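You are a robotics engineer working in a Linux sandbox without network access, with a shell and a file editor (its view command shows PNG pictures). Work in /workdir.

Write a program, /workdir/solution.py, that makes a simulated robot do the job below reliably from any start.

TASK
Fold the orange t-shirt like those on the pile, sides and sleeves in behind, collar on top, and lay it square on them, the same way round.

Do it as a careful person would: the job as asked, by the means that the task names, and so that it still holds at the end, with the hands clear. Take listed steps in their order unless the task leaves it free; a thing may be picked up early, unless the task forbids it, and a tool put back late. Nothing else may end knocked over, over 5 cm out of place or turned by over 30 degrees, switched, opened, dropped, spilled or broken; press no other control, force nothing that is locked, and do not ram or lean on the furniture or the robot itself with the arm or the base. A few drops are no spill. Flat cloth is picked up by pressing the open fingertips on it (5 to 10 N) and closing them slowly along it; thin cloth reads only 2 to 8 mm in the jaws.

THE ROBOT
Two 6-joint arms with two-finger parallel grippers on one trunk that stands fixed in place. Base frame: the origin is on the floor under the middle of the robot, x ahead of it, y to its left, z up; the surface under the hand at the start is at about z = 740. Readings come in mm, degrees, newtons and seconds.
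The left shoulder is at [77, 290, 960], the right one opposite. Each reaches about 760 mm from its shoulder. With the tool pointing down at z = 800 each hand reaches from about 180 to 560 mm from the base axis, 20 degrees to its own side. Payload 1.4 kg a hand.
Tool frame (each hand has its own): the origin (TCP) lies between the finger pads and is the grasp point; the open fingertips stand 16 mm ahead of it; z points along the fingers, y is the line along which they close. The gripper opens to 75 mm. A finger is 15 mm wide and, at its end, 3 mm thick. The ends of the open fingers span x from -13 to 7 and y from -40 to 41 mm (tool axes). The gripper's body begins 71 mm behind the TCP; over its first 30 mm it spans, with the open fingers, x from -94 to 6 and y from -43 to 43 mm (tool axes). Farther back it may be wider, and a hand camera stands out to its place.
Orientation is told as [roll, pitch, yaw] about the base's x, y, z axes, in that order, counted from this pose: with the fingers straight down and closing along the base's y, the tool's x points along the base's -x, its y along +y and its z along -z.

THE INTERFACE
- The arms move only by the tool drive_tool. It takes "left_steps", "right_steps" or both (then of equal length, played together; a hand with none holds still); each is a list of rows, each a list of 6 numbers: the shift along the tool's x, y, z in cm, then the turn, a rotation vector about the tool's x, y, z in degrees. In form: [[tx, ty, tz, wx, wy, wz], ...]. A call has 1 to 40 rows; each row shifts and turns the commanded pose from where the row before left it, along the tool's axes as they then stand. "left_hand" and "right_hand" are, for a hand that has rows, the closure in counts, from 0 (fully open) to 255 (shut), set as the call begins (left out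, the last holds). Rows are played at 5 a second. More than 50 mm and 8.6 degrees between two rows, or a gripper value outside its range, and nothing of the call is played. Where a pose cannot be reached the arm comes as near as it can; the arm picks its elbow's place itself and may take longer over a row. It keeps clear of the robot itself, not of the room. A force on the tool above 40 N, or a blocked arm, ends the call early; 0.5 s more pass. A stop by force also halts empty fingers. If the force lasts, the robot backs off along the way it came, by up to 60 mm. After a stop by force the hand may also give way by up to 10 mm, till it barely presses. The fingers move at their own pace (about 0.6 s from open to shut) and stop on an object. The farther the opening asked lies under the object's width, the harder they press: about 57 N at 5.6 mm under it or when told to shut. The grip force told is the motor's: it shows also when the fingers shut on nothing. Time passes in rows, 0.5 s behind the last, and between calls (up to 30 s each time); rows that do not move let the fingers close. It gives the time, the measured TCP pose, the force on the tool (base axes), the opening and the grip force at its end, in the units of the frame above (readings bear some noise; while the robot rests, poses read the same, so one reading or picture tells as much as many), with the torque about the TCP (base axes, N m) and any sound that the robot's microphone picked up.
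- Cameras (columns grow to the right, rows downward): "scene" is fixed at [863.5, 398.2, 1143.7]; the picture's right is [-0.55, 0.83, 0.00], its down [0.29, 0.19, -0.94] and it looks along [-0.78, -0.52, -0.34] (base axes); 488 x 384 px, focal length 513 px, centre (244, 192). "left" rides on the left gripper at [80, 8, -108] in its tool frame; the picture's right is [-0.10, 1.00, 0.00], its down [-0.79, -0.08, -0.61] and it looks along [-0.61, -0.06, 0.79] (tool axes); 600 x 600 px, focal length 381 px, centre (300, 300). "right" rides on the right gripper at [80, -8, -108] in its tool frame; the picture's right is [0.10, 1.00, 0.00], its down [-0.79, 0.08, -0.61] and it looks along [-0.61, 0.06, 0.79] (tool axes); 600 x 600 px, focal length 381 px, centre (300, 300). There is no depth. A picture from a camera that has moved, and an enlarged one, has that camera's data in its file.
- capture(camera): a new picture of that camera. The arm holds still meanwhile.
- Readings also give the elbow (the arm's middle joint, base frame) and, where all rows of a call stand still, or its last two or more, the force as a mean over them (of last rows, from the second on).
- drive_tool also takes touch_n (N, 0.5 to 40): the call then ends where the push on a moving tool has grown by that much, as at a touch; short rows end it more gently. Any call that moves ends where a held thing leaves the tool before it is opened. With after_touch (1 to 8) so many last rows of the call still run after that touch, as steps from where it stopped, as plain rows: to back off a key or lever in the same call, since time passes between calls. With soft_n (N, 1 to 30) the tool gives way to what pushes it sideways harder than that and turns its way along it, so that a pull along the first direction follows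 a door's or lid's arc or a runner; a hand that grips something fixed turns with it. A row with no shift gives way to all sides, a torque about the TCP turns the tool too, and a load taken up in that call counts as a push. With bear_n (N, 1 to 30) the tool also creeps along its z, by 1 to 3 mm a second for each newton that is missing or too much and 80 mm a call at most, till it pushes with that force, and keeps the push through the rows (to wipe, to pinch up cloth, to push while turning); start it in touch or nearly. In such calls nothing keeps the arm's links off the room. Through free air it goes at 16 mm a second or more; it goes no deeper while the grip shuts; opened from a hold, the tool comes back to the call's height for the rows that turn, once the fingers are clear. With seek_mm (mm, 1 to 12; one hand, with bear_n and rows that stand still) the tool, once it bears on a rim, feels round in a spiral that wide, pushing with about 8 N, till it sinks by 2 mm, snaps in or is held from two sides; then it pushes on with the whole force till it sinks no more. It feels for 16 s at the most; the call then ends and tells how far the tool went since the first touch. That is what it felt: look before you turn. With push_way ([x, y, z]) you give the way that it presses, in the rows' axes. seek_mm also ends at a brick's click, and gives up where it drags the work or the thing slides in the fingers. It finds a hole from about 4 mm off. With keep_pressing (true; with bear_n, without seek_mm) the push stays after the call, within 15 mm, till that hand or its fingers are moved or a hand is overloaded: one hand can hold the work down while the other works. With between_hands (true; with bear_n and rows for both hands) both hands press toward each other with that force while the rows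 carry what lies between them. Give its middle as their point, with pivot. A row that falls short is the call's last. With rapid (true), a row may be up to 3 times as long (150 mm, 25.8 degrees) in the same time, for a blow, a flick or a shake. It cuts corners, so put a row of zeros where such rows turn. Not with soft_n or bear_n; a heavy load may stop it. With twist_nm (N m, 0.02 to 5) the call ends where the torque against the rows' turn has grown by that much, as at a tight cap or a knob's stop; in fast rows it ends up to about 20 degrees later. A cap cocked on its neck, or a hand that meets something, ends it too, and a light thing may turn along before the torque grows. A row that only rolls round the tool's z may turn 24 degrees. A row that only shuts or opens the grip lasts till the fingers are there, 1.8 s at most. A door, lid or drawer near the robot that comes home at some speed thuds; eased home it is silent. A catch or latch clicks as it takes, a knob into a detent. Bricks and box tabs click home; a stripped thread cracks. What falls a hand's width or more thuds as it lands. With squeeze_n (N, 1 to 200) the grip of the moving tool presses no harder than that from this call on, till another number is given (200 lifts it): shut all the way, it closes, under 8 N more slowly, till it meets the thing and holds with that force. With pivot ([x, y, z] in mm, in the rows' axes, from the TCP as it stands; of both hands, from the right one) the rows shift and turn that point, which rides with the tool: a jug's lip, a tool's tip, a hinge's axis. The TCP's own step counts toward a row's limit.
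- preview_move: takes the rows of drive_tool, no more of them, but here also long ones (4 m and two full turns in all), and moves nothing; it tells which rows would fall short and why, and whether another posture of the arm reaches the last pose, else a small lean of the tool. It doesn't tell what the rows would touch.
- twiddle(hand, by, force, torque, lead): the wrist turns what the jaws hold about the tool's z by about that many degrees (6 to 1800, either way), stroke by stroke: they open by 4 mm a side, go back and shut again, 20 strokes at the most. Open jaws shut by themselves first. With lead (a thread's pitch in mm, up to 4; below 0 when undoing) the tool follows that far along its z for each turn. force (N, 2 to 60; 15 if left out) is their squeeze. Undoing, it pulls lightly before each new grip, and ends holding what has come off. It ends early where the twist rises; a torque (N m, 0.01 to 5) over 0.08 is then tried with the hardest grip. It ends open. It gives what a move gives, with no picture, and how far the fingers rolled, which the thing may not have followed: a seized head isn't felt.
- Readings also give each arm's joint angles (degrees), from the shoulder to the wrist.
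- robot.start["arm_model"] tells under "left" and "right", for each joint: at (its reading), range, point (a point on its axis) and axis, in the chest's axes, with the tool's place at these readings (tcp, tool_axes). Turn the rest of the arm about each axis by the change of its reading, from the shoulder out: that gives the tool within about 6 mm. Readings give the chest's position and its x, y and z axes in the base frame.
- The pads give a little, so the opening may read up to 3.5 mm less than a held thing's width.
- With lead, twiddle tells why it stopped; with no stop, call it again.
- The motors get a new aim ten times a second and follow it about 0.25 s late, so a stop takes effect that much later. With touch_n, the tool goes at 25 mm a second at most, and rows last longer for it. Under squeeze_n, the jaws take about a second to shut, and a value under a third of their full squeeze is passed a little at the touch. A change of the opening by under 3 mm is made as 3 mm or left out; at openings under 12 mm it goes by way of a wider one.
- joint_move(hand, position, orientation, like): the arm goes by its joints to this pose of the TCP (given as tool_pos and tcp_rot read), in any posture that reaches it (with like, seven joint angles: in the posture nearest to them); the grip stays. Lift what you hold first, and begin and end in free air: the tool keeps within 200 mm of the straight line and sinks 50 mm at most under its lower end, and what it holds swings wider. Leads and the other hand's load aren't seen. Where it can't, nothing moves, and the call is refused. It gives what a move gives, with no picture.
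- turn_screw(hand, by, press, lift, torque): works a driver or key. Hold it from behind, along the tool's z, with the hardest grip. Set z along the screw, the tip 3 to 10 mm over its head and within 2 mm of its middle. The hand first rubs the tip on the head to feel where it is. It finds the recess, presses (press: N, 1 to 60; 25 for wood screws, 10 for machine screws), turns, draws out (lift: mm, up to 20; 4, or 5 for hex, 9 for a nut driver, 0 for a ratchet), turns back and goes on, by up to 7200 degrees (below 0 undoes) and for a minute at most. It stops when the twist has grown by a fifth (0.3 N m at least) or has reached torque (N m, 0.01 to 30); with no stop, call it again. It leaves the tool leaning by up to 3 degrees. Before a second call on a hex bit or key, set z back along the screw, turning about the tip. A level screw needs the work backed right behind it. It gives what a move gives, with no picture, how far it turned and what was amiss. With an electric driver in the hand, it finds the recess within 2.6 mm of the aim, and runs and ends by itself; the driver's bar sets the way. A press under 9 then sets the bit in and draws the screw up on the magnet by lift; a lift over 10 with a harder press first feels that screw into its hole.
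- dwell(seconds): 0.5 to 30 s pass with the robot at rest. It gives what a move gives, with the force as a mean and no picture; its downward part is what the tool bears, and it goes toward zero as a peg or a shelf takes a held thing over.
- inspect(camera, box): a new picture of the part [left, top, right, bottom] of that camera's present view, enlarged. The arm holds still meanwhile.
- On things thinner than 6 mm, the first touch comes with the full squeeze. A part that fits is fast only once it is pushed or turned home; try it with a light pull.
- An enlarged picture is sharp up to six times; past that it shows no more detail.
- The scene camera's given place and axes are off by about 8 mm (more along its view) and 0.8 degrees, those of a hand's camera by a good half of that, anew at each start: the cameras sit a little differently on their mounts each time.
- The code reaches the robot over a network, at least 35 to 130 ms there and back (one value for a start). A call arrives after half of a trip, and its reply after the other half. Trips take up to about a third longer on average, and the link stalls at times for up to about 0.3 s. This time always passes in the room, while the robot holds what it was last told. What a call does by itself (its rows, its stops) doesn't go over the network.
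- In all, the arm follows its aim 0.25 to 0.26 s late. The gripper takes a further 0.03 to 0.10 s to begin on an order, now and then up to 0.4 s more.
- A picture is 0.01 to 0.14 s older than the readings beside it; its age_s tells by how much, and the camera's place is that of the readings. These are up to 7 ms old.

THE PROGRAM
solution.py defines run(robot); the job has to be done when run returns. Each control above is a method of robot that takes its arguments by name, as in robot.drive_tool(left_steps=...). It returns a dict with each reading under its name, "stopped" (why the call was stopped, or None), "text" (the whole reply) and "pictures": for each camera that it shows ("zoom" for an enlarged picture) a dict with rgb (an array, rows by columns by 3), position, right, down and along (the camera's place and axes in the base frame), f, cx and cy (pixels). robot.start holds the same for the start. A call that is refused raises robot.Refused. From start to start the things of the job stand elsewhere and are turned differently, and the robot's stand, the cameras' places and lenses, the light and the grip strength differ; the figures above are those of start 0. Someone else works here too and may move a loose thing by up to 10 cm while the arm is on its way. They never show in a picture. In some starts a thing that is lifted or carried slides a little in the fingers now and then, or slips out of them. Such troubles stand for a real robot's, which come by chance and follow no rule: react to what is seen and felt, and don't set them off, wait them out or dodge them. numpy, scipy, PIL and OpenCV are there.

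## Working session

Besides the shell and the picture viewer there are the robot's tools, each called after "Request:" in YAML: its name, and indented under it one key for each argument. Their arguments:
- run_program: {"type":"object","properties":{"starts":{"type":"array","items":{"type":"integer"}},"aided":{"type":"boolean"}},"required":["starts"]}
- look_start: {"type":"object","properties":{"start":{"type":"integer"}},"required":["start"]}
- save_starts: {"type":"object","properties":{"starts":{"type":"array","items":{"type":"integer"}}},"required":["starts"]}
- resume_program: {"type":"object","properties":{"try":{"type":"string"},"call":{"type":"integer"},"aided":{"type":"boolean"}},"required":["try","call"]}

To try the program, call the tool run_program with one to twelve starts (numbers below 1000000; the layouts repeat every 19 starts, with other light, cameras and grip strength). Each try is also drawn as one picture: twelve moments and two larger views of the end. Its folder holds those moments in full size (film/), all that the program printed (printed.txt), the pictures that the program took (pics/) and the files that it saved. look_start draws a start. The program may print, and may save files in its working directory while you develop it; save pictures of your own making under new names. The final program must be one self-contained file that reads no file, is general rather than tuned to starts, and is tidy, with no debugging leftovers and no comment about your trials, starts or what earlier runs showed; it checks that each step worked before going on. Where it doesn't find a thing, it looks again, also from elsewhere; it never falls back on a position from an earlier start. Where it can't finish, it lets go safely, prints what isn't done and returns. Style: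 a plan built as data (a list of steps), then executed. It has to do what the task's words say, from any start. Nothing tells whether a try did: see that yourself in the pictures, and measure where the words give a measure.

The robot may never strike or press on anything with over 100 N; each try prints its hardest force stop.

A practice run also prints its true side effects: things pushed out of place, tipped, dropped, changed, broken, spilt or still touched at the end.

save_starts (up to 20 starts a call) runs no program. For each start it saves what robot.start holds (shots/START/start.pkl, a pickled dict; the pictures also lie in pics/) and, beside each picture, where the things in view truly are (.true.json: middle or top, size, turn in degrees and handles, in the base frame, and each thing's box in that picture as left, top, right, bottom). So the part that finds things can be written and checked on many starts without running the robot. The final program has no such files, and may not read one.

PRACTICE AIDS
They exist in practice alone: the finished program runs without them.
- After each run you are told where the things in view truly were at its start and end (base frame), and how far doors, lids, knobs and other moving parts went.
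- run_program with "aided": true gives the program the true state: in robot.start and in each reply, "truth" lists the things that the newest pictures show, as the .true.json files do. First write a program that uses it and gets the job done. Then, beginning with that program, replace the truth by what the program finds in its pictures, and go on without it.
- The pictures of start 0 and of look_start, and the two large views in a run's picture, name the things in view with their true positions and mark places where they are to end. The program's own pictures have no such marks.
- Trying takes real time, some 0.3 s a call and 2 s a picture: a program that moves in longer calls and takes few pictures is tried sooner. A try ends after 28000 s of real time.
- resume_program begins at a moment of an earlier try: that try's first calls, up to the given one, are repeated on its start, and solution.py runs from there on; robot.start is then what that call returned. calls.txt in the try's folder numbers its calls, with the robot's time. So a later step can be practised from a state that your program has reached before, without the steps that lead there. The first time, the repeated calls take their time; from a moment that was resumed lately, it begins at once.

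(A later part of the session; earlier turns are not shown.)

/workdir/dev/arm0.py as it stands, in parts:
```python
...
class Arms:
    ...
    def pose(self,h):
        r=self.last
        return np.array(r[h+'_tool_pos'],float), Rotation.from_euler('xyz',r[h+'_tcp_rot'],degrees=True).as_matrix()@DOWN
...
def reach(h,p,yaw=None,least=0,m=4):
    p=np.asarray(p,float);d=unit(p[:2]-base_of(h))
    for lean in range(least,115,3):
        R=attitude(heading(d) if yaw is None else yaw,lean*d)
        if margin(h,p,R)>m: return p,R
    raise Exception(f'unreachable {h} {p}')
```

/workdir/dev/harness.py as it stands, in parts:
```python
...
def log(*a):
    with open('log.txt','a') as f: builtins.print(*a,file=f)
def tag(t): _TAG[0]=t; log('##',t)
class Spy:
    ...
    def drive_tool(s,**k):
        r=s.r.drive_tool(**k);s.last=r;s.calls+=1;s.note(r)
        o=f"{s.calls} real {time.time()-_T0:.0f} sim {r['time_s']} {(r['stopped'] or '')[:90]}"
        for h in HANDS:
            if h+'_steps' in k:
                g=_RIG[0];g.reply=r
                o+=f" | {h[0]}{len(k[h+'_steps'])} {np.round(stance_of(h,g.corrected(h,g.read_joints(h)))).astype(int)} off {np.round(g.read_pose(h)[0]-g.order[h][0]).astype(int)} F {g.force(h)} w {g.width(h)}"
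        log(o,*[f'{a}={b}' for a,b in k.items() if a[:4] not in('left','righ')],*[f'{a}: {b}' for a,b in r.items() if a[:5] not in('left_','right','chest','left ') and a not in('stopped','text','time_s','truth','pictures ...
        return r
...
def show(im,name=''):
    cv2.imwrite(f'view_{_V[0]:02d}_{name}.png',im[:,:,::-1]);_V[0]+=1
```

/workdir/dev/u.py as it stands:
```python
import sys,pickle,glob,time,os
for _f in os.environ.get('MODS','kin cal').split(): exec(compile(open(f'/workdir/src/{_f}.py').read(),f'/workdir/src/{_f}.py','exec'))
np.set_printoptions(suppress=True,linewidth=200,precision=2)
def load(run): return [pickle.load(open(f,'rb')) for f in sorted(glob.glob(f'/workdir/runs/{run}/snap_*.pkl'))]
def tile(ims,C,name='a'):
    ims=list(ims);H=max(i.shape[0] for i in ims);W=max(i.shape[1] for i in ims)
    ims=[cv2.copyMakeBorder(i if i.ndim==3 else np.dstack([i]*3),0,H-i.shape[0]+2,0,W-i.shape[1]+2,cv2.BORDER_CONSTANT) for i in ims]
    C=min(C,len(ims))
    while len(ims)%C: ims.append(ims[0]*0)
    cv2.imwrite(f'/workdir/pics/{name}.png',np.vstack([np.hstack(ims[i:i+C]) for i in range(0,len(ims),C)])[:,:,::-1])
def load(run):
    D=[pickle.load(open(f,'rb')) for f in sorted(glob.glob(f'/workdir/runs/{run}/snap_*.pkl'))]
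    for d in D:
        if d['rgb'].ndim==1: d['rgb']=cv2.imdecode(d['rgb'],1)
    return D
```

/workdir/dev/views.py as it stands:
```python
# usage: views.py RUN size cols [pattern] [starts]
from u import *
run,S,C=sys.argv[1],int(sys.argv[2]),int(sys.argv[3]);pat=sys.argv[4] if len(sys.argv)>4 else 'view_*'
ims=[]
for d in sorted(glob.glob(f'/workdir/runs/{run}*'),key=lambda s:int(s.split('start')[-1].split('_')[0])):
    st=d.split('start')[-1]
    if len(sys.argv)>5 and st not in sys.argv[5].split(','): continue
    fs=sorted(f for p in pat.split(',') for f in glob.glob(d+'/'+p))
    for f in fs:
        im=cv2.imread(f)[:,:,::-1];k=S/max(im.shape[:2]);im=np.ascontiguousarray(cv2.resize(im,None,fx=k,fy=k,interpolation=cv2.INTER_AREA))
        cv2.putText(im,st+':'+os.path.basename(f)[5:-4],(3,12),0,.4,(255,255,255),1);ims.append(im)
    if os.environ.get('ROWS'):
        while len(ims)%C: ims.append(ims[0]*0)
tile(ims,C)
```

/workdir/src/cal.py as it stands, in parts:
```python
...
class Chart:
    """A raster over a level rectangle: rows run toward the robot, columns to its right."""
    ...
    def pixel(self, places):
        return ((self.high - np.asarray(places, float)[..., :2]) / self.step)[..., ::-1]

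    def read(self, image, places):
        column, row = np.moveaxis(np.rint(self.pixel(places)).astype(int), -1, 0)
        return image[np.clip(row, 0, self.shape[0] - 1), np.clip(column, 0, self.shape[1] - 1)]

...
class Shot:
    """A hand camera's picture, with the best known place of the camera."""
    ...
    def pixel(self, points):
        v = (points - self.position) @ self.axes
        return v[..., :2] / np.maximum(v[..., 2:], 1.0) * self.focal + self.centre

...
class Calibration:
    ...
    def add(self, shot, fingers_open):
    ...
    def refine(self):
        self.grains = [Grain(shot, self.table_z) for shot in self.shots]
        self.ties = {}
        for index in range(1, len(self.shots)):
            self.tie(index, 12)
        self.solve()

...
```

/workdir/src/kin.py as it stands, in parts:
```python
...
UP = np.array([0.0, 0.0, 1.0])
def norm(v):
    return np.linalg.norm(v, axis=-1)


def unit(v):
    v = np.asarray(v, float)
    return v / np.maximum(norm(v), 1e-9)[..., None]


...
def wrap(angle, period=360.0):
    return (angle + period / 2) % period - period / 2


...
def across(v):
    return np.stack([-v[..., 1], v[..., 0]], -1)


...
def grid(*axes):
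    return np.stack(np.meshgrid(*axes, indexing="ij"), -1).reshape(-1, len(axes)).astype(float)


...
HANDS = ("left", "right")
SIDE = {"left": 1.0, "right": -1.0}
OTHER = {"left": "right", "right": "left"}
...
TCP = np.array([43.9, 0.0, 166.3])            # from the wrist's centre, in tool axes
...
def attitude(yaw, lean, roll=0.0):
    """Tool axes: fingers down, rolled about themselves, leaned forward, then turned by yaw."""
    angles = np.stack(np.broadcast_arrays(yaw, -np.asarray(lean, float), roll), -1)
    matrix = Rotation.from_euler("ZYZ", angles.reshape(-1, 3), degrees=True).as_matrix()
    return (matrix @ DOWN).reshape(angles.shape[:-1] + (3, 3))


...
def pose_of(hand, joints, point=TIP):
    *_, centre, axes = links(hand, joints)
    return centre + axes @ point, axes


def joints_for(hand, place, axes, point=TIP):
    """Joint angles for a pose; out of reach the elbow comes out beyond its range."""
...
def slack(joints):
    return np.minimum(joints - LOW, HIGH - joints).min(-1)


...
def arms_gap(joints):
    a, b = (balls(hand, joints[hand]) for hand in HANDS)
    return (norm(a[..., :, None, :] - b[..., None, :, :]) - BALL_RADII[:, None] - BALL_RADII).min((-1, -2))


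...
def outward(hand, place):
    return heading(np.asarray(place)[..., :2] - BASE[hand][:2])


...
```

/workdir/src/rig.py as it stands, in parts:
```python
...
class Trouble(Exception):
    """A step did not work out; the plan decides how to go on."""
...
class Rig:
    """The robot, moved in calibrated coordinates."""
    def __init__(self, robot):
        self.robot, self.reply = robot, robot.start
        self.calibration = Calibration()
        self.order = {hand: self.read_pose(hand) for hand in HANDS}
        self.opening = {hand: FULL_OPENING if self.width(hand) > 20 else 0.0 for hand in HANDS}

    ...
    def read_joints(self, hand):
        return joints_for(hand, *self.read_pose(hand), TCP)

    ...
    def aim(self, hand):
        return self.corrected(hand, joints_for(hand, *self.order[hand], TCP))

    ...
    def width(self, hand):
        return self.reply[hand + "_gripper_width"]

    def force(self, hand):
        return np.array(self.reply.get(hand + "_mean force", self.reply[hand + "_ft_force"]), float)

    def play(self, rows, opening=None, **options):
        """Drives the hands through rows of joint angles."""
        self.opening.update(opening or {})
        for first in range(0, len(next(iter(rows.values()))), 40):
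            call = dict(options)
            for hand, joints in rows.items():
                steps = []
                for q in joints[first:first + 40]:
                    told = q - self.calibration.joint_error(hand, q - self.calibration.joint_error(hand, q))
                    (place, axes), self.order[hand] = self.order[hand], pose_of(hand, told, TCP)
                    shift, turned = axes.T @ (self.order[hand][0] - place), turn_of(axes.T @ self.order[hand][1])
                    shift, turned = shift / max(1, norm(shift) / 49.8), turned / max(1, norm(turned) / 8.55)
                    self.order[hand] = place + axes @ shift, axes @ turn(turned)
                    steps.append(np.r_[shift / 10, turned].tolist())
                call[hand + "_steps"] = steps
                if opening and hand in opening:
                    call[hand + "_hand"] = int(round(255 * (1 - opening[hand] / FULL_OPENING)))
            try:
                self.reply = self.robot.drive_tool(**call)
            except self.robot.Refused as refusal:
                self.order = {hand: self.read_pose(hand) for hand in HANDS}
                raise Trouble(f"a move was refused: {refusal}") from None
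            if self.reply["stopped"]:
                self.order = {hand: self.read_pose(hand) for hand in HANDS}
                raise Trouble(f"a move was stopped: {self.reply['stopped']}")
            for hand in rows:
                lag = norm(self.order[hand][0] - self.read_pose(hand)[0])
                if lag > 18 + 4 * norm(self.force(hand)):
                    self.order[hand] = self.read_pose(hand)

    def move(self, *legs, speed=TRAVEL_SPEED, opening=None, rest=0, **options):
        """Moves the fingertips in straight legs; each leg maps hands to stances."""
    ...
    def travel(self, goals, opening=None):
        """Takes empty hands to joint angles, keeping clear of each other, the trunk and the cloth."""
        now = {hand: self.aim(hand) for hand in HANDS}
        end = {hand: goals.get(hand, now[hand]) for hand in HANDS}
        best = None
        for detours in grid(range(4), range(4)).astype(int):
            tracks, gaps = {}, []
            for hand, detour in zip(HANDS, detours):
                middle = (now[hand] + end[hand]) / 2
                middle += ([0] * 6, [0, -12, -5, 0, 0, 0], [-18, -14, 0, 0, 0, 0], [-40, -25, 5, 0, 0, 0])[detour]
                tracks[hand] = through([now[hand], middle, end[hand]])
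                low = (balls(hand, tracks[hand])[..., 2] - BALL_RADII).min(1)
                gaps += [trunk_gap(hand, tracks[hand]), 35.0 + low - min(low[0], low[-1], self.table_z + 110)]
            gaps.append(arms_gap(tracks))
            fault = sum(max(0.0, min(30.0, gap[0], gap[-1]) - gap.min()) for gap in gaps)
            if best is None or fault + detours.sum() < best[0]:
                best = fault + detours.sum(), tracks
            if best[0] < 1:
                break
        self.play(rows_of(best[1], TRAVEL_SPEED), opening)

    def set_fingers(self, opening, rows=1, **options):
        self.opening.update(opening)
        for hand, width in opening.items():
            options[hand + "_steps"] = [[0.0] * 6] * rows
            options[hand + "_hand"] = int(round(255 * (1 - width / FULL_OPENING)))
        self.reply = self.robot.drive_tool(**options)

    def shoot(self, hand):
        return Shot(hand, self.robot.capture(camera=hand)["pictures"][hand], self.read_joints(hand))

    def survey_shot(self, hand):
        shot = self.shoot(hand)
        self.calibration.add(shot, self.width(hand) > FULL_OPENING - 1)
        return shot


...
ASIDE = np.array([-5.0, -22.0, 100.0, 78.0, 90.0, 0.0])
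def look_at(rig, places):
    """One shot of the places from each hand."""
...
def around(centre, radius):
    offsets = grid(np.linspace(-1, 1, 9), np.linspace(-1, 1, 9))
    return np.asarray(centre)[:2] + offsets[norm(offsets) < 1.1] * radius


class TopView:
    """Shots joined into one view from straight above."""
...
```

Request:
run_program:
  starts: [0,5,7,8,9,14]
  aided: true

```text
start 0: the program ran to its end; ended at 52 s after 32 calls; force stops 0; side effects: none; picture: runs/006_start0/film.png
truly, at the start (base frame, mm): orange t-shirt middle [498.0, 46.0, 766.0], its own corners (two of the hem, then the upper outer ends) [[516.0, 40.0, 741.0], [480.0, 96.0, 741.0], [457.0, 132.0, 745.0], [565.0, -26.0, 741.0]], the middle of its top edge [494.0, 161.0, 741.0], 24% lying open; folded orange t-shirt middle [463.0, -353.0, 771.0], turned -89.0 degrees; folded orange t-shirt middle [461.0, -350.0, 750.0], turned -91.0 degrees
truly, at the end (base frame, mm): orange t-shirt middle [392.0, 104.0, 747.0], its own corners (two of the hem, then the upper outer ends) [[355.0, 195.0, 744.0], [357.0, 243.0, 741.0], [631.0, 184.0, 748.0], [274.0, -136.0, 751.0]], the middle of its top edge [501.0, -33.0, 742.0], 73% lying open

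start 5: the program ran to its end; ended at 56 s after 35 calls; force stops 0; side effects: none; picture: runs/006_start5/film.png
truly, at the start (base frame, mm): orange t-shirt middle [443.0, 48.0, 766.0], its own corners (two of the hem, then the upper outer ends) [[459.0, 39.0, 741.0], [434.0, 101.0, 741.0], [418.0, 140.0, 745.0], [497.0, -35.0, 741.0]], the middle of its top edge [460.0, 161.0, 741.0], 24% lying open; folded orange t-shirt middle [463.0, -353.0, 771.0], turned -89.0 degrees; folded orange t-shirt middle [461.0, -350.0, 750.0], turned -91.0 degrees
truly, at the end (base frame, mm): orange t-shirt middle [392.0, 72.0, 748.0], its own corners (two of the hem, then the upper outer ends) [[378.0, 125.0, 751.0], [336.0, 271.0, 742.0], [599.0, 204.0, 753.0], [295.0, -115.0, 748.0]], the middle of its top edge [517.0, -41.0, 742.0], 70% lying open

start 7: the program crashed; ended at 12 s after 7 calls; force stops 0; side effects: none; picture: runs/006_start7/film.png
truly, at the start (base frame, mm): orange t-shirt middle [506.0, 24.0, 766.0], its own corners (two of the hem, then the upper outer ends) [[519.0, 11.0, 741.0], [512.0, 77.0, 741.0], [507.0, 119.0, 745.0], [536.0, -70.0, 741.0]], the middle of its top edge [553.0, 129.0, 741.0], 24% lying open; folded orange t-shirt middle [463.0, -353.0, 771.0], turned -89.0 degrees; folded orange t-shirt middle [461.0, -350.0, 750.0], turned -91.0 degrees
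truly, at the end (base frame, mm): orange t-shirt middle [506.0, 24.0, 766.0], its own corners (two of the hem, then the upper outer ends) [[519.0, 11.0, 741.0], [512.0, 77.0, 741.0], [507.0, 119.0, 745.0], [536.0, -70.0, 741.0]], the middle of its top edge [553.0, 129.0, 741.0], 24% lying open; folded orange t-shirt middle [463.0, -353.0, 771.0], turned -89.0 degrees; folded orange t-shirt middle [461.0, -350.0, 750.0], turned -91.0 degrees
Traceback (most recent call last):
  File "solution.py", line 746, in run
    rig.travel(G);[rig.survey_shot(h) for h in HANDS]
    ~~~~~~~~~~^^^
  File "solution.py", line 603, in travel
    self.play(rows_of(best[1], TRAVEL_SPEED), opening)
    ~~~~~~~~~^^^^^^^^^^^^^^^^^^^^^^^^^^^^^^^^^^^^^^^^^
  File "solution.py", line 566, in play
    raise Trouble(f"a move was stopped: {self.reply['stopped']}")
<run_path>.Trouble: a move was stopped: stopped in row 20 (left hand): the arm was blocked (arm near the other arm); the commanded pose is now the measured one

start 8: the program ran to its end; ended at 52 s after 39 calls; force stops 0; side effects: none; picture: runs/006_start8/film.png
truly, at the start (base frame, mm): orange t-shirt middle [474.0, 18.0, 766.0], its own corners (two of the hem, then the upper outer ends) [[493.0, 15.0, 741.0], [448.0, 64.0, 741.0], [419.0, 95.0, 745.0], [554.0, -41.0, 741.0]], the middle of its top edge [451.0, 130.0, 741.0], 24% lying open; folded orange t-shirt middle [463.0, -353.0, 771.0], turned -89.0 degrees; folded orange t-shirt middle [461.0, -350.0, 750.0], turned -91.0 degrees
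truly, at the end (base frame, mm): orange t-shirt middle [474.0, 18.0, 766.0], its own corners (two of the hem, then the upper outer ends) [[493.0, 15.0, 741.0], [448.0, 64.0, 741.0], [419.0, 95.0, 745.0], [554.0, -41.0, 741.0]], the middle of its top edge [451.0, 130.0, 741.0], 24% lying open

start 9: the program crashed; ended at 9 s after 9 calls; force stops 0; side effects: none; picture: runs/006_start9/film.png
truly, at the start (base frame, mm): orange t-shirt middle [473.0, 46.0, 766.0], its own corners (two of the hem, then the upper outer ends) [[488.0, 35.0, 741.0], [473.0, 100.0, 741.0], [462.0, 141.0, 745.0], [515.0, -43.0, 741.0]], the middle of its top edge [506.0, 156.0, 741.0], 24% lying open; folded orange t-shirt middle [513.0, -303.0, 771.0], turned -89.0 degrees; folded orange t-shirt middle [511.0, -300.0, 750.0], turned -91.0 degrees
truly, at the end (base frame, mm): orange t-shirt middle [473.0, 46.0, 766.0], its own corners (two of the hem, then the upper outer ends) [[488.0, 35.0, 741.0], [473.0, 100.0, 741.0], [462.0, 141.0, 745.0], [515.0, -43.0, 741.0]], the middle of its top edge [506.0, 156.0, 741.0], 24% lying open; folded orange t-shirt middle [513.0, -303.0, 771.0], turned -89.0 degrees; folded orange t-shirt middle [511.0, -300.0, 750.0], turned -91.0 degrees
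Traceback (most recent call last):
  File "solution.py", line 748, in run
    rig.move(up(25),up(3),speed=[200,80],opening={h:40 for h in HANDS})
    ~~~~~~~~^^^^^^^^^^^^^^^^^^^^^^^^^^^^^^^^^^^^^^^^^^^^^^^^^^^^^^^^^^^
  File "solution.py", line 578, in move
    tracks = {hand: track_through(hand, line) for hand, line in stances.items()}
                    ~~~~~~~~~~~~~^^^^^^^^^^^^
  File "solution.py", line 498, in track_through
    raise Trouble(f"the {hand} hand cannot reach {np.round(line[np.isinf(off.min(1))][-1])}")
<run_path>.Trouble: the left hand cannot reach [ 368.   48. 1084. -109.   -6.]

start 14: the program ran to its end; ended at 54 s after 39 calls; force stops 0; side effects: none; picture: runs/006_start14/film.png
truly, at the start (base frame, mm): orange t-shirt middle [490.0, 76.0, 766.0], its own corners (two of the hem, then the upper outer ends) [[509.0, 72.0, 741.0], [467.0, 124.0, 741.0], [441.0, 157.0, 745.0], [566.0, 12.0, 741.0]], the middle of its top edge [474.0, 190.0, 741.0], 24% lying open; folded orange t-shirt middle [463.0, -303.0, 771.0], turned -89.0 degrees; folded orange t-shirt middle [461.0, -300.0, 750.0], turned -91.0 degrees
truly, at the end (base frame, mm): orange t-shirt middle [561.0, 352.0, 757.0], its own corners (two of the hem, then the upper outer ends) [[454.0, 402.0, 742.0], [416.0, 349.0, 741.0], [709.0, 435.0, 751.0], [695.0, 377.0, 741.0]], the middle of its top edge [722.0, 353.0, 750.0], 36% lying open
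```

```bash
cd /workdir; cat runs/006_start0/log.txt | cut -c1-330; cd dev; python3 views.py 006 520 3 'view*laid*'
```

```text
/workdir/runs/006_start0
1 real 3 sim 4.5  | l19 [ 356  227 1156 -147  -38] off [ 0  0 -1] F [ 0.6  0.2 -0.1] w 75.0 | r19 [ 357 -225 1155  147  -38] off [ 1  2 -2] F [1.1 0.7 0.6] w 75.0
4 real 10 sim 11.7  | l31 [ 300   93 1140 -172  -35] off [0 4 0] F [0.2 0.8 0.1] w 75.0 | r31 [ 425 -162 1175 -105  -35] off [-2  0 -2] F [-2.   0.7 -2.6] w 75.0
heap {'name': 'orange t-shirt', 'centre': [498.0, 46.0, 766.0], 'corners': [[437.0, -34.0, 771.0], [599.0, -43.0, 747.0], [529.0, 156.0, 748.0], [385.0, 79.0, 745.0]], 'top_z': 813.0, 'own_corners': [[516.0, 40.0, 741.0], [480.0, 96.0, 741.0], [457.0, 132.0, 745.0], [565.0, -26.0, 741.0]], 'lies_open': 0.24, 'neck': [494.0, 161.
var 0
{'left': array([402.3,  74. , 739.4, -33.4,   0. ]), 'right': array([585.5, -31.1, 739.4,  27.1,  27.5])} 49.39756394379248
7 real 16 sim 16.4  | l17 [401  75 841 -34   0] off [-1  1  1] F [-2.1  0.9  0.8] w 75.0 | r17 [584 -32 844  26  27] off [-1 -1  5] F [-3.2 -1.4 -0.3] w 75.0
10 real 23 sim 18.4  | l5 [407  72 743 -33   1] off [ 4 -2 19] F [-1.1  0.8  8.8] w 39.9 | r5 [596 -27 742  27  30] off [10  4 18] F [2.4 0.5 3.7] w 40.0
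11 real 40 sim 20.8  | l1 [405  69 743 -33   1] off [ 3 -4 19] F [-0.1 -0.4  8.7] w 4.8 | r1 [598 -24 742  27  30] off [12  7 17] F [0.1 0.  2.5] w 2.8
14 real 53 sim 22.2  | l3 [400  75 813 -33  -1] off [-2  1 -7] F [-0.9  0.  -1.7] w 4.8 | r3 [583 -31 810  27  26] off [-2  0 -9] F [ 2.   0.7 -0.4] w 2.8
15 real 73 sim 24.8  | l10 [ 476  256 1190   -7   46] off [ -3  -4 -10] F [-0.9 -0.4 -1.2] w 4.6 | r10 [ 478  -52 1189   31   54] off [ -1   7 -11] F [-0.5  0.4 -1.5] w 2.8
{'name': 'orange t-shirt', 'centre': [499.0, 123.0, 1103.0], 'corners': [[475.0, -99.0, 1184.0], [554.0, 266.0, 975.0], [464.0, 261.0, 1182.0], [441.0, -67.0, 1182.0]], 'top_z': 1228.0, 'own_corners': [[503.0, 207.0, 1101.0], [491.0, 241.0, 1134.0], [540.0, 263.0, 909.0], [475.0, -99.0, 1184.0]], 'lies_open': 0.16, 'neck': [482.
16 real 81 sim 26.0  | l3 [ 476  267 1195   -6   47] off [-4 -7 -5] F [-0.9 -1.4 -1.3] w 4.6 | r3 [ 479  -64 1194   29   55] off [ 0 11 -6] F [2.6 2.6 2.2] w 2.8
17 real 87 sim 27.2  | l3 [ 476  274 1197   -5   47] off [ -4 -13  -3] F [ 0.  -2.8  0.4] w 4.6 | r3 [ 479  -71 1197   29   56] off [-1 15 -3] F [2.1 3.8 2.3] w 2.8
18 real 93 sim 28.4  | l3 [ 476  278 1195   -4   47] off [ -4 -21  -5] F [-1.  -3.5 -1.2] w 4.7 | r3 [ 478  -78 1204   28   55] off [-1 20  3] F [-1.9  2.8 -2.7] w 2.8
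19 real 100 sim 29.7  | l3 [ 476  284 1196   -4   47] off [ -5 -28  -4] F [-1.8 -5.2 -1.9] w 4.7 | r3 [ 482  -85 1199   27   54] off [ 3 26 -1] F [2.3 6.3 1.8] w 2.8
{'name': 'orange t-shirt', 'centre': [495.0, 115.0, 1120.0], 'corners': [[476.0, -129.0, 1187.0], [533.0, 299.0, 1146.0], [456.0, 279.0, 1182.0], [465.0, -128.0, 1193.0]], 'top_z': 1232.0, 'own_corners': [[497.0, 195.0, 1121.0], [485.0, 262.0, 1140.0], [534.0, 229.0, 920.0], [476.0, -129.0, 1187.0]], 'lies_open': 0.17, 'neck': [
23 real 131 sim 34.5  | l19 [293 286 767  -1  -1] off [  2 -14  -2] F [ 1.7 -3.2 -0.5] w 4.7 | r19 [305 -71 769  41   5] off [15 26 -1] F [ 2.6  4.7 -1. ] w 2.8
24 real 138 sim 35.5  | l1 [290 299 766   0  -1] off [ 0 -1 -4] F [ 0.9 -1.3 -0.5] w 50.2 | r1 [292 -92 769  41   1] off [ 2  8 -1] F [ 0.8  1.9 -0.5] w 50.5
25 real 145 sim 36.7  | l3 [287 300 873   0  -1] off [-3  0 -7] F [ 0.2  0.6 -1. ] w 50.2 | r3 [287 -99 875  41  -1] off [-2  1 -5] F [-1.2 -0.4 -1.7] w 50.5
26 real 148 sim 40.9  | l18 [ 338  304 1112  139  -47] off [-1  3 -7] F [ 1.  -0.2  0. ] w 75.0 | r18 [ 254    7 1187  -58  -32] off [ 3  2 -4] F [-0.9 -0.7 -1.9] w 74.5
laid {'name': 'orange t-shirt', 'centre': [392.0, 104.0, 747.0], 'corners': [[548.0, -17.0, 745.0], [631.0, 195.0, 748.0], [269.0, 294.0, 750.0], [260.0, -133.0, 744.0]], 'top_z': 771.0, 'own_corners': [[355.0, 195.0, 744.0], [357.0, 243.0, 741.0], [631.0, 184.0, 748.0], [274.0, -136.0, 751.0]], 'lies_open': 0.73, 'neck': [501.0
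30 real 153 sim 46.7  | l1 [ 338  304 1115  139  -47] off [-1  3 -7] F [-0.2  0.1 -0.2] w 75.0
32 real 156 sim 52.1  | l1 [ 338  304 1115  139  -47] off [-1  3 -7] F [ 0.2  0.1 -0.4] w 75.0
```

View /workdir/pics/a.png

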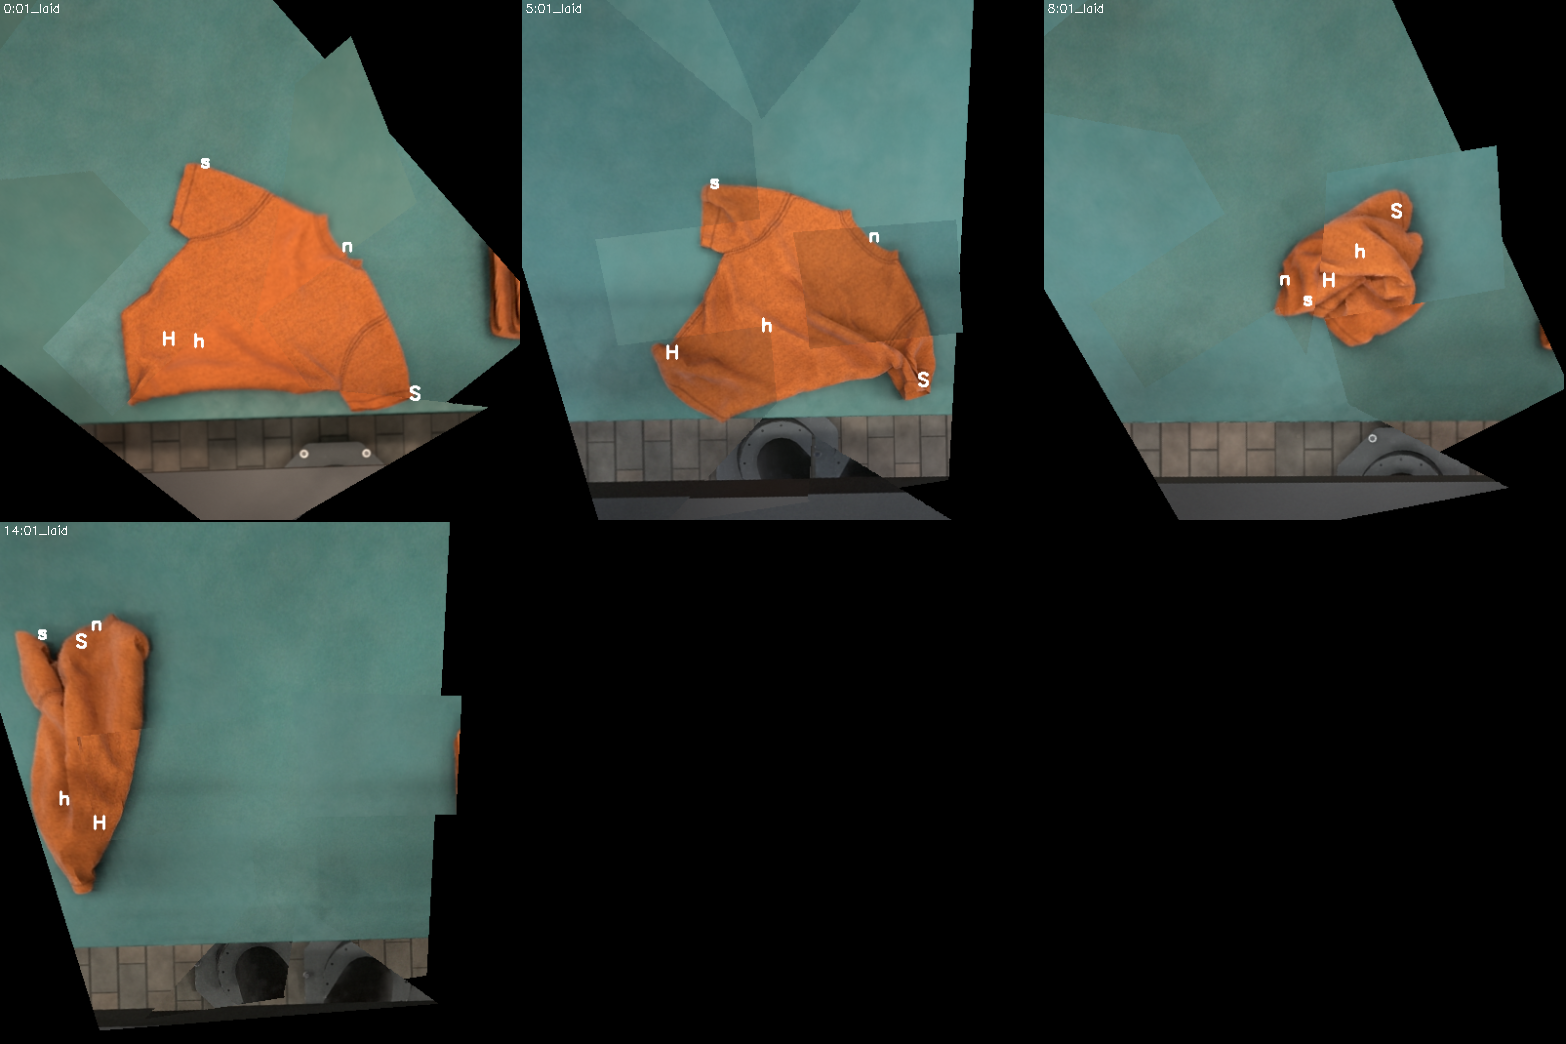

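```bash
cd /workdir; for s in 8 14 9 7 5; do echo == $s; grep -v "name\|/workdir" runs/006_start$s/log.txt | head -9| cut -c1-260; done
```

```text
== 8
1 real 3 sim 4.3  | l18 [ 357  224 1152 -147  -38] off [ 1 -2 -5] F [-0.7  1.  -1.9] w 75.0 | r18 [ 358 -224 1155  147  -38] off [ 2  2 -2] F [-1.2 -0.1 -0.6] w 75.0
4 real 6 sim 6.4  | l6 [ 315   40 1185 -148  -32] off [-1  2  1] F [-0.4  2.1 -2. ] w 75.0 | r6 [ 417 -150 1218  134   -6] off [-2  0  1] F [-0.5 -0.2 -0.4] w 75.0
var 1
{'left': array([375.9,  28.1, 739.9, -40.7,   0. ]), 'right': array([574.5, -41.8, 739.9,  26.6,  25. ])} 24.428537686750303
7 real 11 sim 10.3  | l14 [374  28 867 -48   2] off [-4  0 28] F [-0.8 -0.2 -0.7] w 75.0 | r14 [572 -53 889  36  27] off [ -4 -12  49] F [-3.6 -1.8 -0.5] w 75.0
10 real 14 sim 11.6  | l5 [381  23 810 -44   2] off [ 4 -5 68] F [ 0.5 -1.3  0. ] w 40.0 | r5 [574 -51 839  32  26] off [ -1 -10  96] F [0.5 0.4 0.3] w 40.0
11 real 16 sim 12.7  | l3 [382  23 802 -44   2] off [ 1  0 -8] F [-0.  -0.   0.9] w 40.0 | r3 [575 -50 827  32  26] off [  1   1 -12] F [-2.7 -1.2 -0.2] w 40.0 bear_n=7
12 real 17 sim 14.5  | l3 [382  22 788 -44   2] off [  2  -1 -22] F [ 0.  -0.2  1.1] w 0.0 | r3 [579 -47 820  32  26] off [  5   4 -19] F [-3.6 -2.  -0.4] w 0.0 bear_n=7
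15 real 19 sim 15.5  | l1 [377  27 789 -42   0] off [  1  -2 -31] F [-0.7  0.8  0. ] w 0.0 | r1 [580 -40 799  26  24] off [  5   2 -21] F [-4.9 -2.8  0. ] w 0.0
== 14
1 real 3 sim 4.6  | l19 [ 356  226 1154 -147  -38] off [ 0  0 -3] F [ 0.9 -0.6  1.5] w 75.0 | r19 [ 357 -222 1156  148  -38] off [ 1  4 -1] F [ 0.8  0.3 -0.6] w 75.0
4 real 7 sim 6.8  | l6 [ 324   88 1175 -160  -32] off [0 4 0] F [ 0.7  0.2 -1.1] w 75.0 | r6 [ 294 -161 1173  119    5] off [ 1 -2 -4] F [ 0.9 -1.1 -0.4] w 75.0
var 1
{'left': array([392.7,  92.9, 742.1, -31.9,   0. ]), 'right': array([586.1,  10.2, 742.1,  30.5,  32.5])} 41.59399851319965
7 real 13 sim 11.5  | l17 [391  94 845 -33   0] off [-2  1  3] F [-2.8  1.3 -0.1] w 75.0 | r17 [588   3 855  31  33] off [ 1 -6 13] F [ 1.5  0.4 -0.7] w 75.0
10 real 19 sim 13.2  | l4 [396  92 753 -32   1] off [ 4 -1  8] F [-0.2  0.   1. ] w 39.9 | r4 [590   7 763  30  34] off [ 4 -3 18] F [-1.5  0.6  1. ] w 39.9
11 real 26 sim 14.4  | l3 [396  92 747 -32   1] off [ 4 -1  3] F [-1.1  0.9  2.9] w 39.9 | r3 [592   8 750  30  33] off [ 6 -2  5] F [-3.8 -2.   0.9] w 39.9 bear_n=7
12 real 39 sim 16.4  | l3 [395  90 747 -32   1] off [ 3 -3  2] F [-1.3  0.1  7.4] w 5.2 | r3 [599  12 743  30  33] off [13  2 -2] F [-5.6 -3.4  2.6] w 0.0 bear_n=7
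15 real 49 sim 17.6  | l2 [388  95 798 -32  -1] off [ -4   3 -25] F [-0.8  1.8 -0.4] w 5.2 | r2 [592   7 784  30  30] off [  6  -2 -38] F [ 1.1  0.1 -0.5] w 0.0
== 9
1 real 3 sim 4.5  | l19 [ 356  225 1152 -147  -38] off [ 0 -1 -5] F [0.2 0.7 0.3] w 75.0 | r19 [ 355 -223 1155  147  -38] off [-1  3 -2] F [-0.3  0.2  0.8] w 75.0
4 real 6 sim 6.5  | l6 [ 340   90 1174 -140  -24] off [1 7 1] F [ 0.4  0.9 -2. ] w 75.0 | r6 [ 445  -67 1124  129    5] off [-1  1  1] F [-2.3 -1.5 -3.4] w 75.0
var 1
{'left': array([404.9,   0.1, 740.6, -41. ,   0. ]), 'right': array([527.8, 126.1, 740.6,  42.3,  37.5])} -55.62610769893968
7 real 11 sim 8.4  | l13 [ 365   53 1114 -115   -7] off [-52  54 278] F [-0.5  2.1 -1.7] w 75.0 | r13 [ 481  -27 1066  105   18] off [ -49 -153  225] F [-2.5 -2.9 -2.3] w 75.0
== 7
1 real 3 sim 4.6  | l19 [ 357  226 1152 -147  -38] off [ 1 -1 -4] F [ 0.8 -0.4 -0.2] w 75.0 | r19 [ 357 -224 1156  147  -38] off [ 1  3 -1] F [ 0.7 -0.2  0. ] w 75.0
4 real 7 sim 6.5  | l5 [ 275  110 1218 -172  -38] off [ 3  2 -5] F [ 0.4  0.1 -1.4] w 75.0 | r5 [ 467  -81 1161  140  -14] off [-3 -1  1] F [1.3 1.4 0. ] w 75.0
var 0
{'left': array([432.1, -13. , 739.7, -40.1,   5. ]), 'right': array([570.1,  96.5, 739.7,  37.9,  40. ])} -35.27288477543919
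7 real 13 sim 11.7 stopped in row 20 (left hand): the arm was blocked (arm near the other arm); the commanded | l24 [454  43 992 -58  15] off [ 19  58 154] F [ 2.2 -2.   0.4] w 75.0 | r24 [ 640 -111 1009   35   45] off [  64 -205  169] F [1.3 0.8 1.5] w 75.0 s
== 5
1 real 3 sim 4.5  | l19 [ 356  226 1152 -147  -38] off [ 0  0 -5] F [ 0.7  0.2 -1.4] w 74.9 | r19 [ 357 -222 1157  147  -38] off [1 4 0] F [1.1 1.1 1.8] w 74.9
4 real 9 sim 11.7  | l31 [ 274   76 1137 -165  -31] off [1 3 0] F [ 0.1 -0.3  0. ] w 74.9 | r31 [ 373 -166 1186 -101  -41] off [-3  2 -3] F [-0.9  0.3 -1.8] w 74.9
var 1
{'left': array([354.1,  92. , 740.6, -35.3,   0. ]), 'right': array([515.8, -42.9, 740.6,  29.4,  15. ])} 57.49033237918019
7 real 14 sim 16.3  | l16 [353  93 845 -36   0] off [-1  0  4] F [-0.9  0.5  0.4] w 74.9 | r16 [514 -41 847  29  15] off [-1  1  6] F [-3.8 -3.2 -0.3] w 74.9
10 real 19 sim 18.0  | l4 [358  89 750 -36   1] off [ 3 -3  6] F [-1.1  0.6  1.4] w 39.9 | r4 [520 -40 755  29  16] off [ 4  2 11] F [0.6 0.1 0. ] w 39.9
11 real 27 sim 19.2  | l3 [358  89 744 -36   1] off [ 4 -3  0] F [-0.3  0.2  2.5] w 39.9 | r3 [519 -41 745  29  15] off [3 1 1] F [-2.  -1.4  1.6] w 39.9 bear_n=7
12 real 49 sim 22.4  | l3 [358  89 742 -36   1] off [ 4 -3 -1] F [-0.8  1.1  7.9] w 3.4 | r3 [528 -35 744  29  17] off [12  7  0] F [-3.4 -2.   6.2] w 2.3 bear_n=7
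15 real 61 sim 23.8  | l2 [351  95 795 -35  -1] off [ -3   3 -26] F [ 1.6  0.  -0.5] w 3.4 | r2 [514 -44 775  29  13] off [ -1  -1 -45] F [-0.9 -0.5 -1.7] w 2.3
```

```bash
cd /workdir
python3 - <<'E'
import re
s=open('/workdir/dev/harness.py').read()
s=s.replace("                o+=f\" | {h[0]}","                with open('dyn.txt','a') as f: builtins.print(s.calls,HANDS.index(h),*joints_for(h,*g.order[h],TCP),*g.read_joints(h),*g.force(h),*r[h+'_torque'],*g.trend[h],g.width(h),file=f)\n                o+=f\" | {h[0]}")
open('/workdir/dev/harness.py','w').write(s)
s=open('/workdir/src/rig.py').read()
s=s.replace("""        self.opening = {hand: FULL""","""        self.trend = {hand: np.zeros(6) for hand in HANDS}
        self.opening = {hand: FULL""")
s=s.replace("""                    (place, axes), self.order""","""                    self.trend[hand] = np.clip(self.trend[hand] + told - joints_for(hand, *self.order[hand], TCP), -1, 1)
                    (place, axes), self.order""")
s=s.replace("gaps.append(arms_gap(tracks))","gaps.append(arms_gap(tracks) - 30.0)")
open('/workdir/src/rig.py','w').write(s)
E
cat > dev/sk0.py <<'E'
def top(rig,c,name,r=330):
    tag(name);sh=look_at(rig,around(c,r));c=np.asarray(c[:2],float)
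    v=TopView(sh,Chart(c-380,c+380,1.),rig.table_z+5);im=v.rgb.copy();t=rig.robot.tr
    for i,p in enumerate(t['own_corners']+[t['neck']]): cv2.putText(im,'hHsSn'[i],tuple((v.chart.pixel(p)+[-5,5]).astype(int).tolist()),0,.6,(255,255,255),2)
    show(im,name);log(name,t);return v
def joints_at(h,s): s=np.asarray(s,float);return joints_for(h,s[...,:3],attitude(s[...,3],s[...,4]))
def plan_grasps(rig,P,want={}):
    C={}
    for h,p in P.items():
        c=grid(outward(h,p)+np.arange(-90,91,15),np.arange(0,46,5));p=np.r_[p[:2],rig.table_z]
        s=np.c_[np.tile(p,(len(c),1)),c];ok=(slack(joints_at(h,s-[0,0,20,0,0]))>4)&(slack(joints_at(h,s+[0,0,70,0,0]))>4);s=s[ok]
        if not len(s): raise Trouble(f'unreachable {h} {p}')
        cost=s[:,4]/30+np.abs(s[:,3]-outward(h,p))/150+(np.abs(wrap(s[:,3]-want[h],180))/40 if h in want else 0)
        C[h]=(s,cost)
    if len(C)==1: return {h:s[c.argmin()] for h,(s,c) in C.items()}
    gap=arms_gap({'left':joints_at('left',C['left'][0])[:,None],'right':joints_at('right',C['right'][0])[None]})
    c=C['left'][1][:,None]+C['right'][1]+np.maximum(0,65-gap);i,j=np.unravel_index(c.argmin(),c.shape);log('gap',gap[i,j])
    return {'left':C['left'][0][i],'right':C['right'][0][j]}
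STIFF=np.array([80,80,80,20,10,10.])
def pressed(h,q,F):
    J=(pose_of(h,q+np.eye(6)*.1)[0]-pose_of(h,q)[0])/math.radians(.1)/1000
    return q+np.degrees(J@F/STIFF)
def pinch(rig,st,opening=36,force=8):
    up=lambda dz:{h:st[h]+[0,0,dz,0,0] for h in st}
    G={h:joints_at(h,s) for h,s in up(70).items()}
    if len(G)==1:
        o=OTHER[list(G)[0]]
        if arms_gap({**G,o:rig.aim(o)})<200: G[o]=ASIDE+[-25,0,0,0,0,0]
    rig.travel(G,{h:opening for h in st});[rig.survey_shot(h) for h in st]
    rig.play({h:np.array([joints_at(h,s+[0,0,30,0,0]),joints_at(h,s+[0,0,8,0,0]),pressed(h,joints_at(h,s),-UP*force/2),pressed(h,joints_at(h,s),-UP*force)]) for h,s in st.items()})
    rig.set_fingers({h:0 for h in st})
    rig.play({h:np.array([joints_at(h,s),joints_at(h,s+[0,0,30,0,0])]) for h,s in st.items()})
    log('PINCH',opening,force,{h:(rig.width(h),st[h][3:]) for h in st})
def first_lay(robot):
    robot=Spy(robot);rig=_RIG[0]=Rig(robot)
    for h in HANDS: rig.calibration.add(Shot(h,robot.start['pictures'][h],rig.read_joints(h)),True)
    t=robot.tr;c=np.array(t['centre'])
    rig.travel({h:np.array([40,-15,90,80,122,-110.]) for h in HANDS});[rig.survey_shot(h) for h in HANDS]
    top(rig,c,'heap',200);rig.calibration.refine()
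    P={'right':np.array(t['corners'][1]),'left':np.array(t['corners'][3])}
    pinch(rig,plan_grasps(rig,{h:p[:2]+20*unit(c[:2]-p[:2]) for h,p in P.items()}))
    rig.move(hold(480,1000,260),hold(480,1200,320),hold(680,1150,340),hold(620,950,340),hold(500,830,340),hold(330,770,340))
    rig.set_fingers({h:40 for h in HANDS});rig.move(hold(330,860,340))
    top(rig,[480,100],'laid');return robot,rig
def hold(x,z,w,yc=100,l=0): return {h:np.r_[x,yc+SIDE[h]*w/2,z,outward(h,[x,yc+SIDE[h]*w/2]),l] for h in HANDS}
VAR=int(os.getcwd().split('start')[-1].split('_')[0])//19 if 'start' in os.getcwd() else 0
E
cat > dev/e5.py <<'E'
def run(robot):
    robot,rig=first_lay(robot)
    t=robot.tr;s,S=np.array(t['own_corners'][2][:2]),np.array(t['own_corners'][3][:2]);n=np.array(t['neck'][:2])
    a=unit(s-S);up=-across(a)
    k=[1,.8,.55][VAR%3];op=[36,24,36,50][VAR//3%4];fo=[8,8,5,8][VAR//3%4]
    P={'left':n+(s-n)*k-up*(16 if k==1 else 8)-a*10,'right':n+(S-n)*k-up*(16 if k==1 else 8)+a*10}
    pinch(rig,plan_grasps(rig,P),op,fo);w=norm(P['left']-P['right'])-10
    rig.move(hold(480,1000,w-20),hold(400,1200,w),hold(260,1190,w));log(robot.tr)
    rig.move(hold(270,1130,w),hold(380,960,w),hold(520,830,w),hold(670,765,w))
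    rig.set_fingers({h:30 for h in HANDS});rig.move(hold(670,840,w))
    top(rig,[480,100],'flat')
    t=robot.tr;hh,H=np.array(t['own_corners'][0][:2]),np.array(t['own_corners'][1][:2]);c=np.array(t['centre'][:2])
    P={'left':H+unit(c-H)*20,'right':hh+unit(c-hh)*20}
    pinch(rig,plan_grasps(rig,P),op,fo);w=235
    rig.move(hold(380,1000,w-20),hold(500,1200,w),hold(670,1190,w));log(robot.tr)
    rig.move(hold(680,1120,w),hold(580,960,w),hold(440,830,w),hold(260,765,w))
    rig.set_fingers({h:30 for h in HANDS});rig.move(hold(260,840,w))
    top(rig,[480,100],'hem')
E
cat src/kin.py src/cal.py src/rig.py dev/harness.py dev/sk0.py dev/e5.py > solution.py; python3 -c "import solution"
```

```text
(no output)
```

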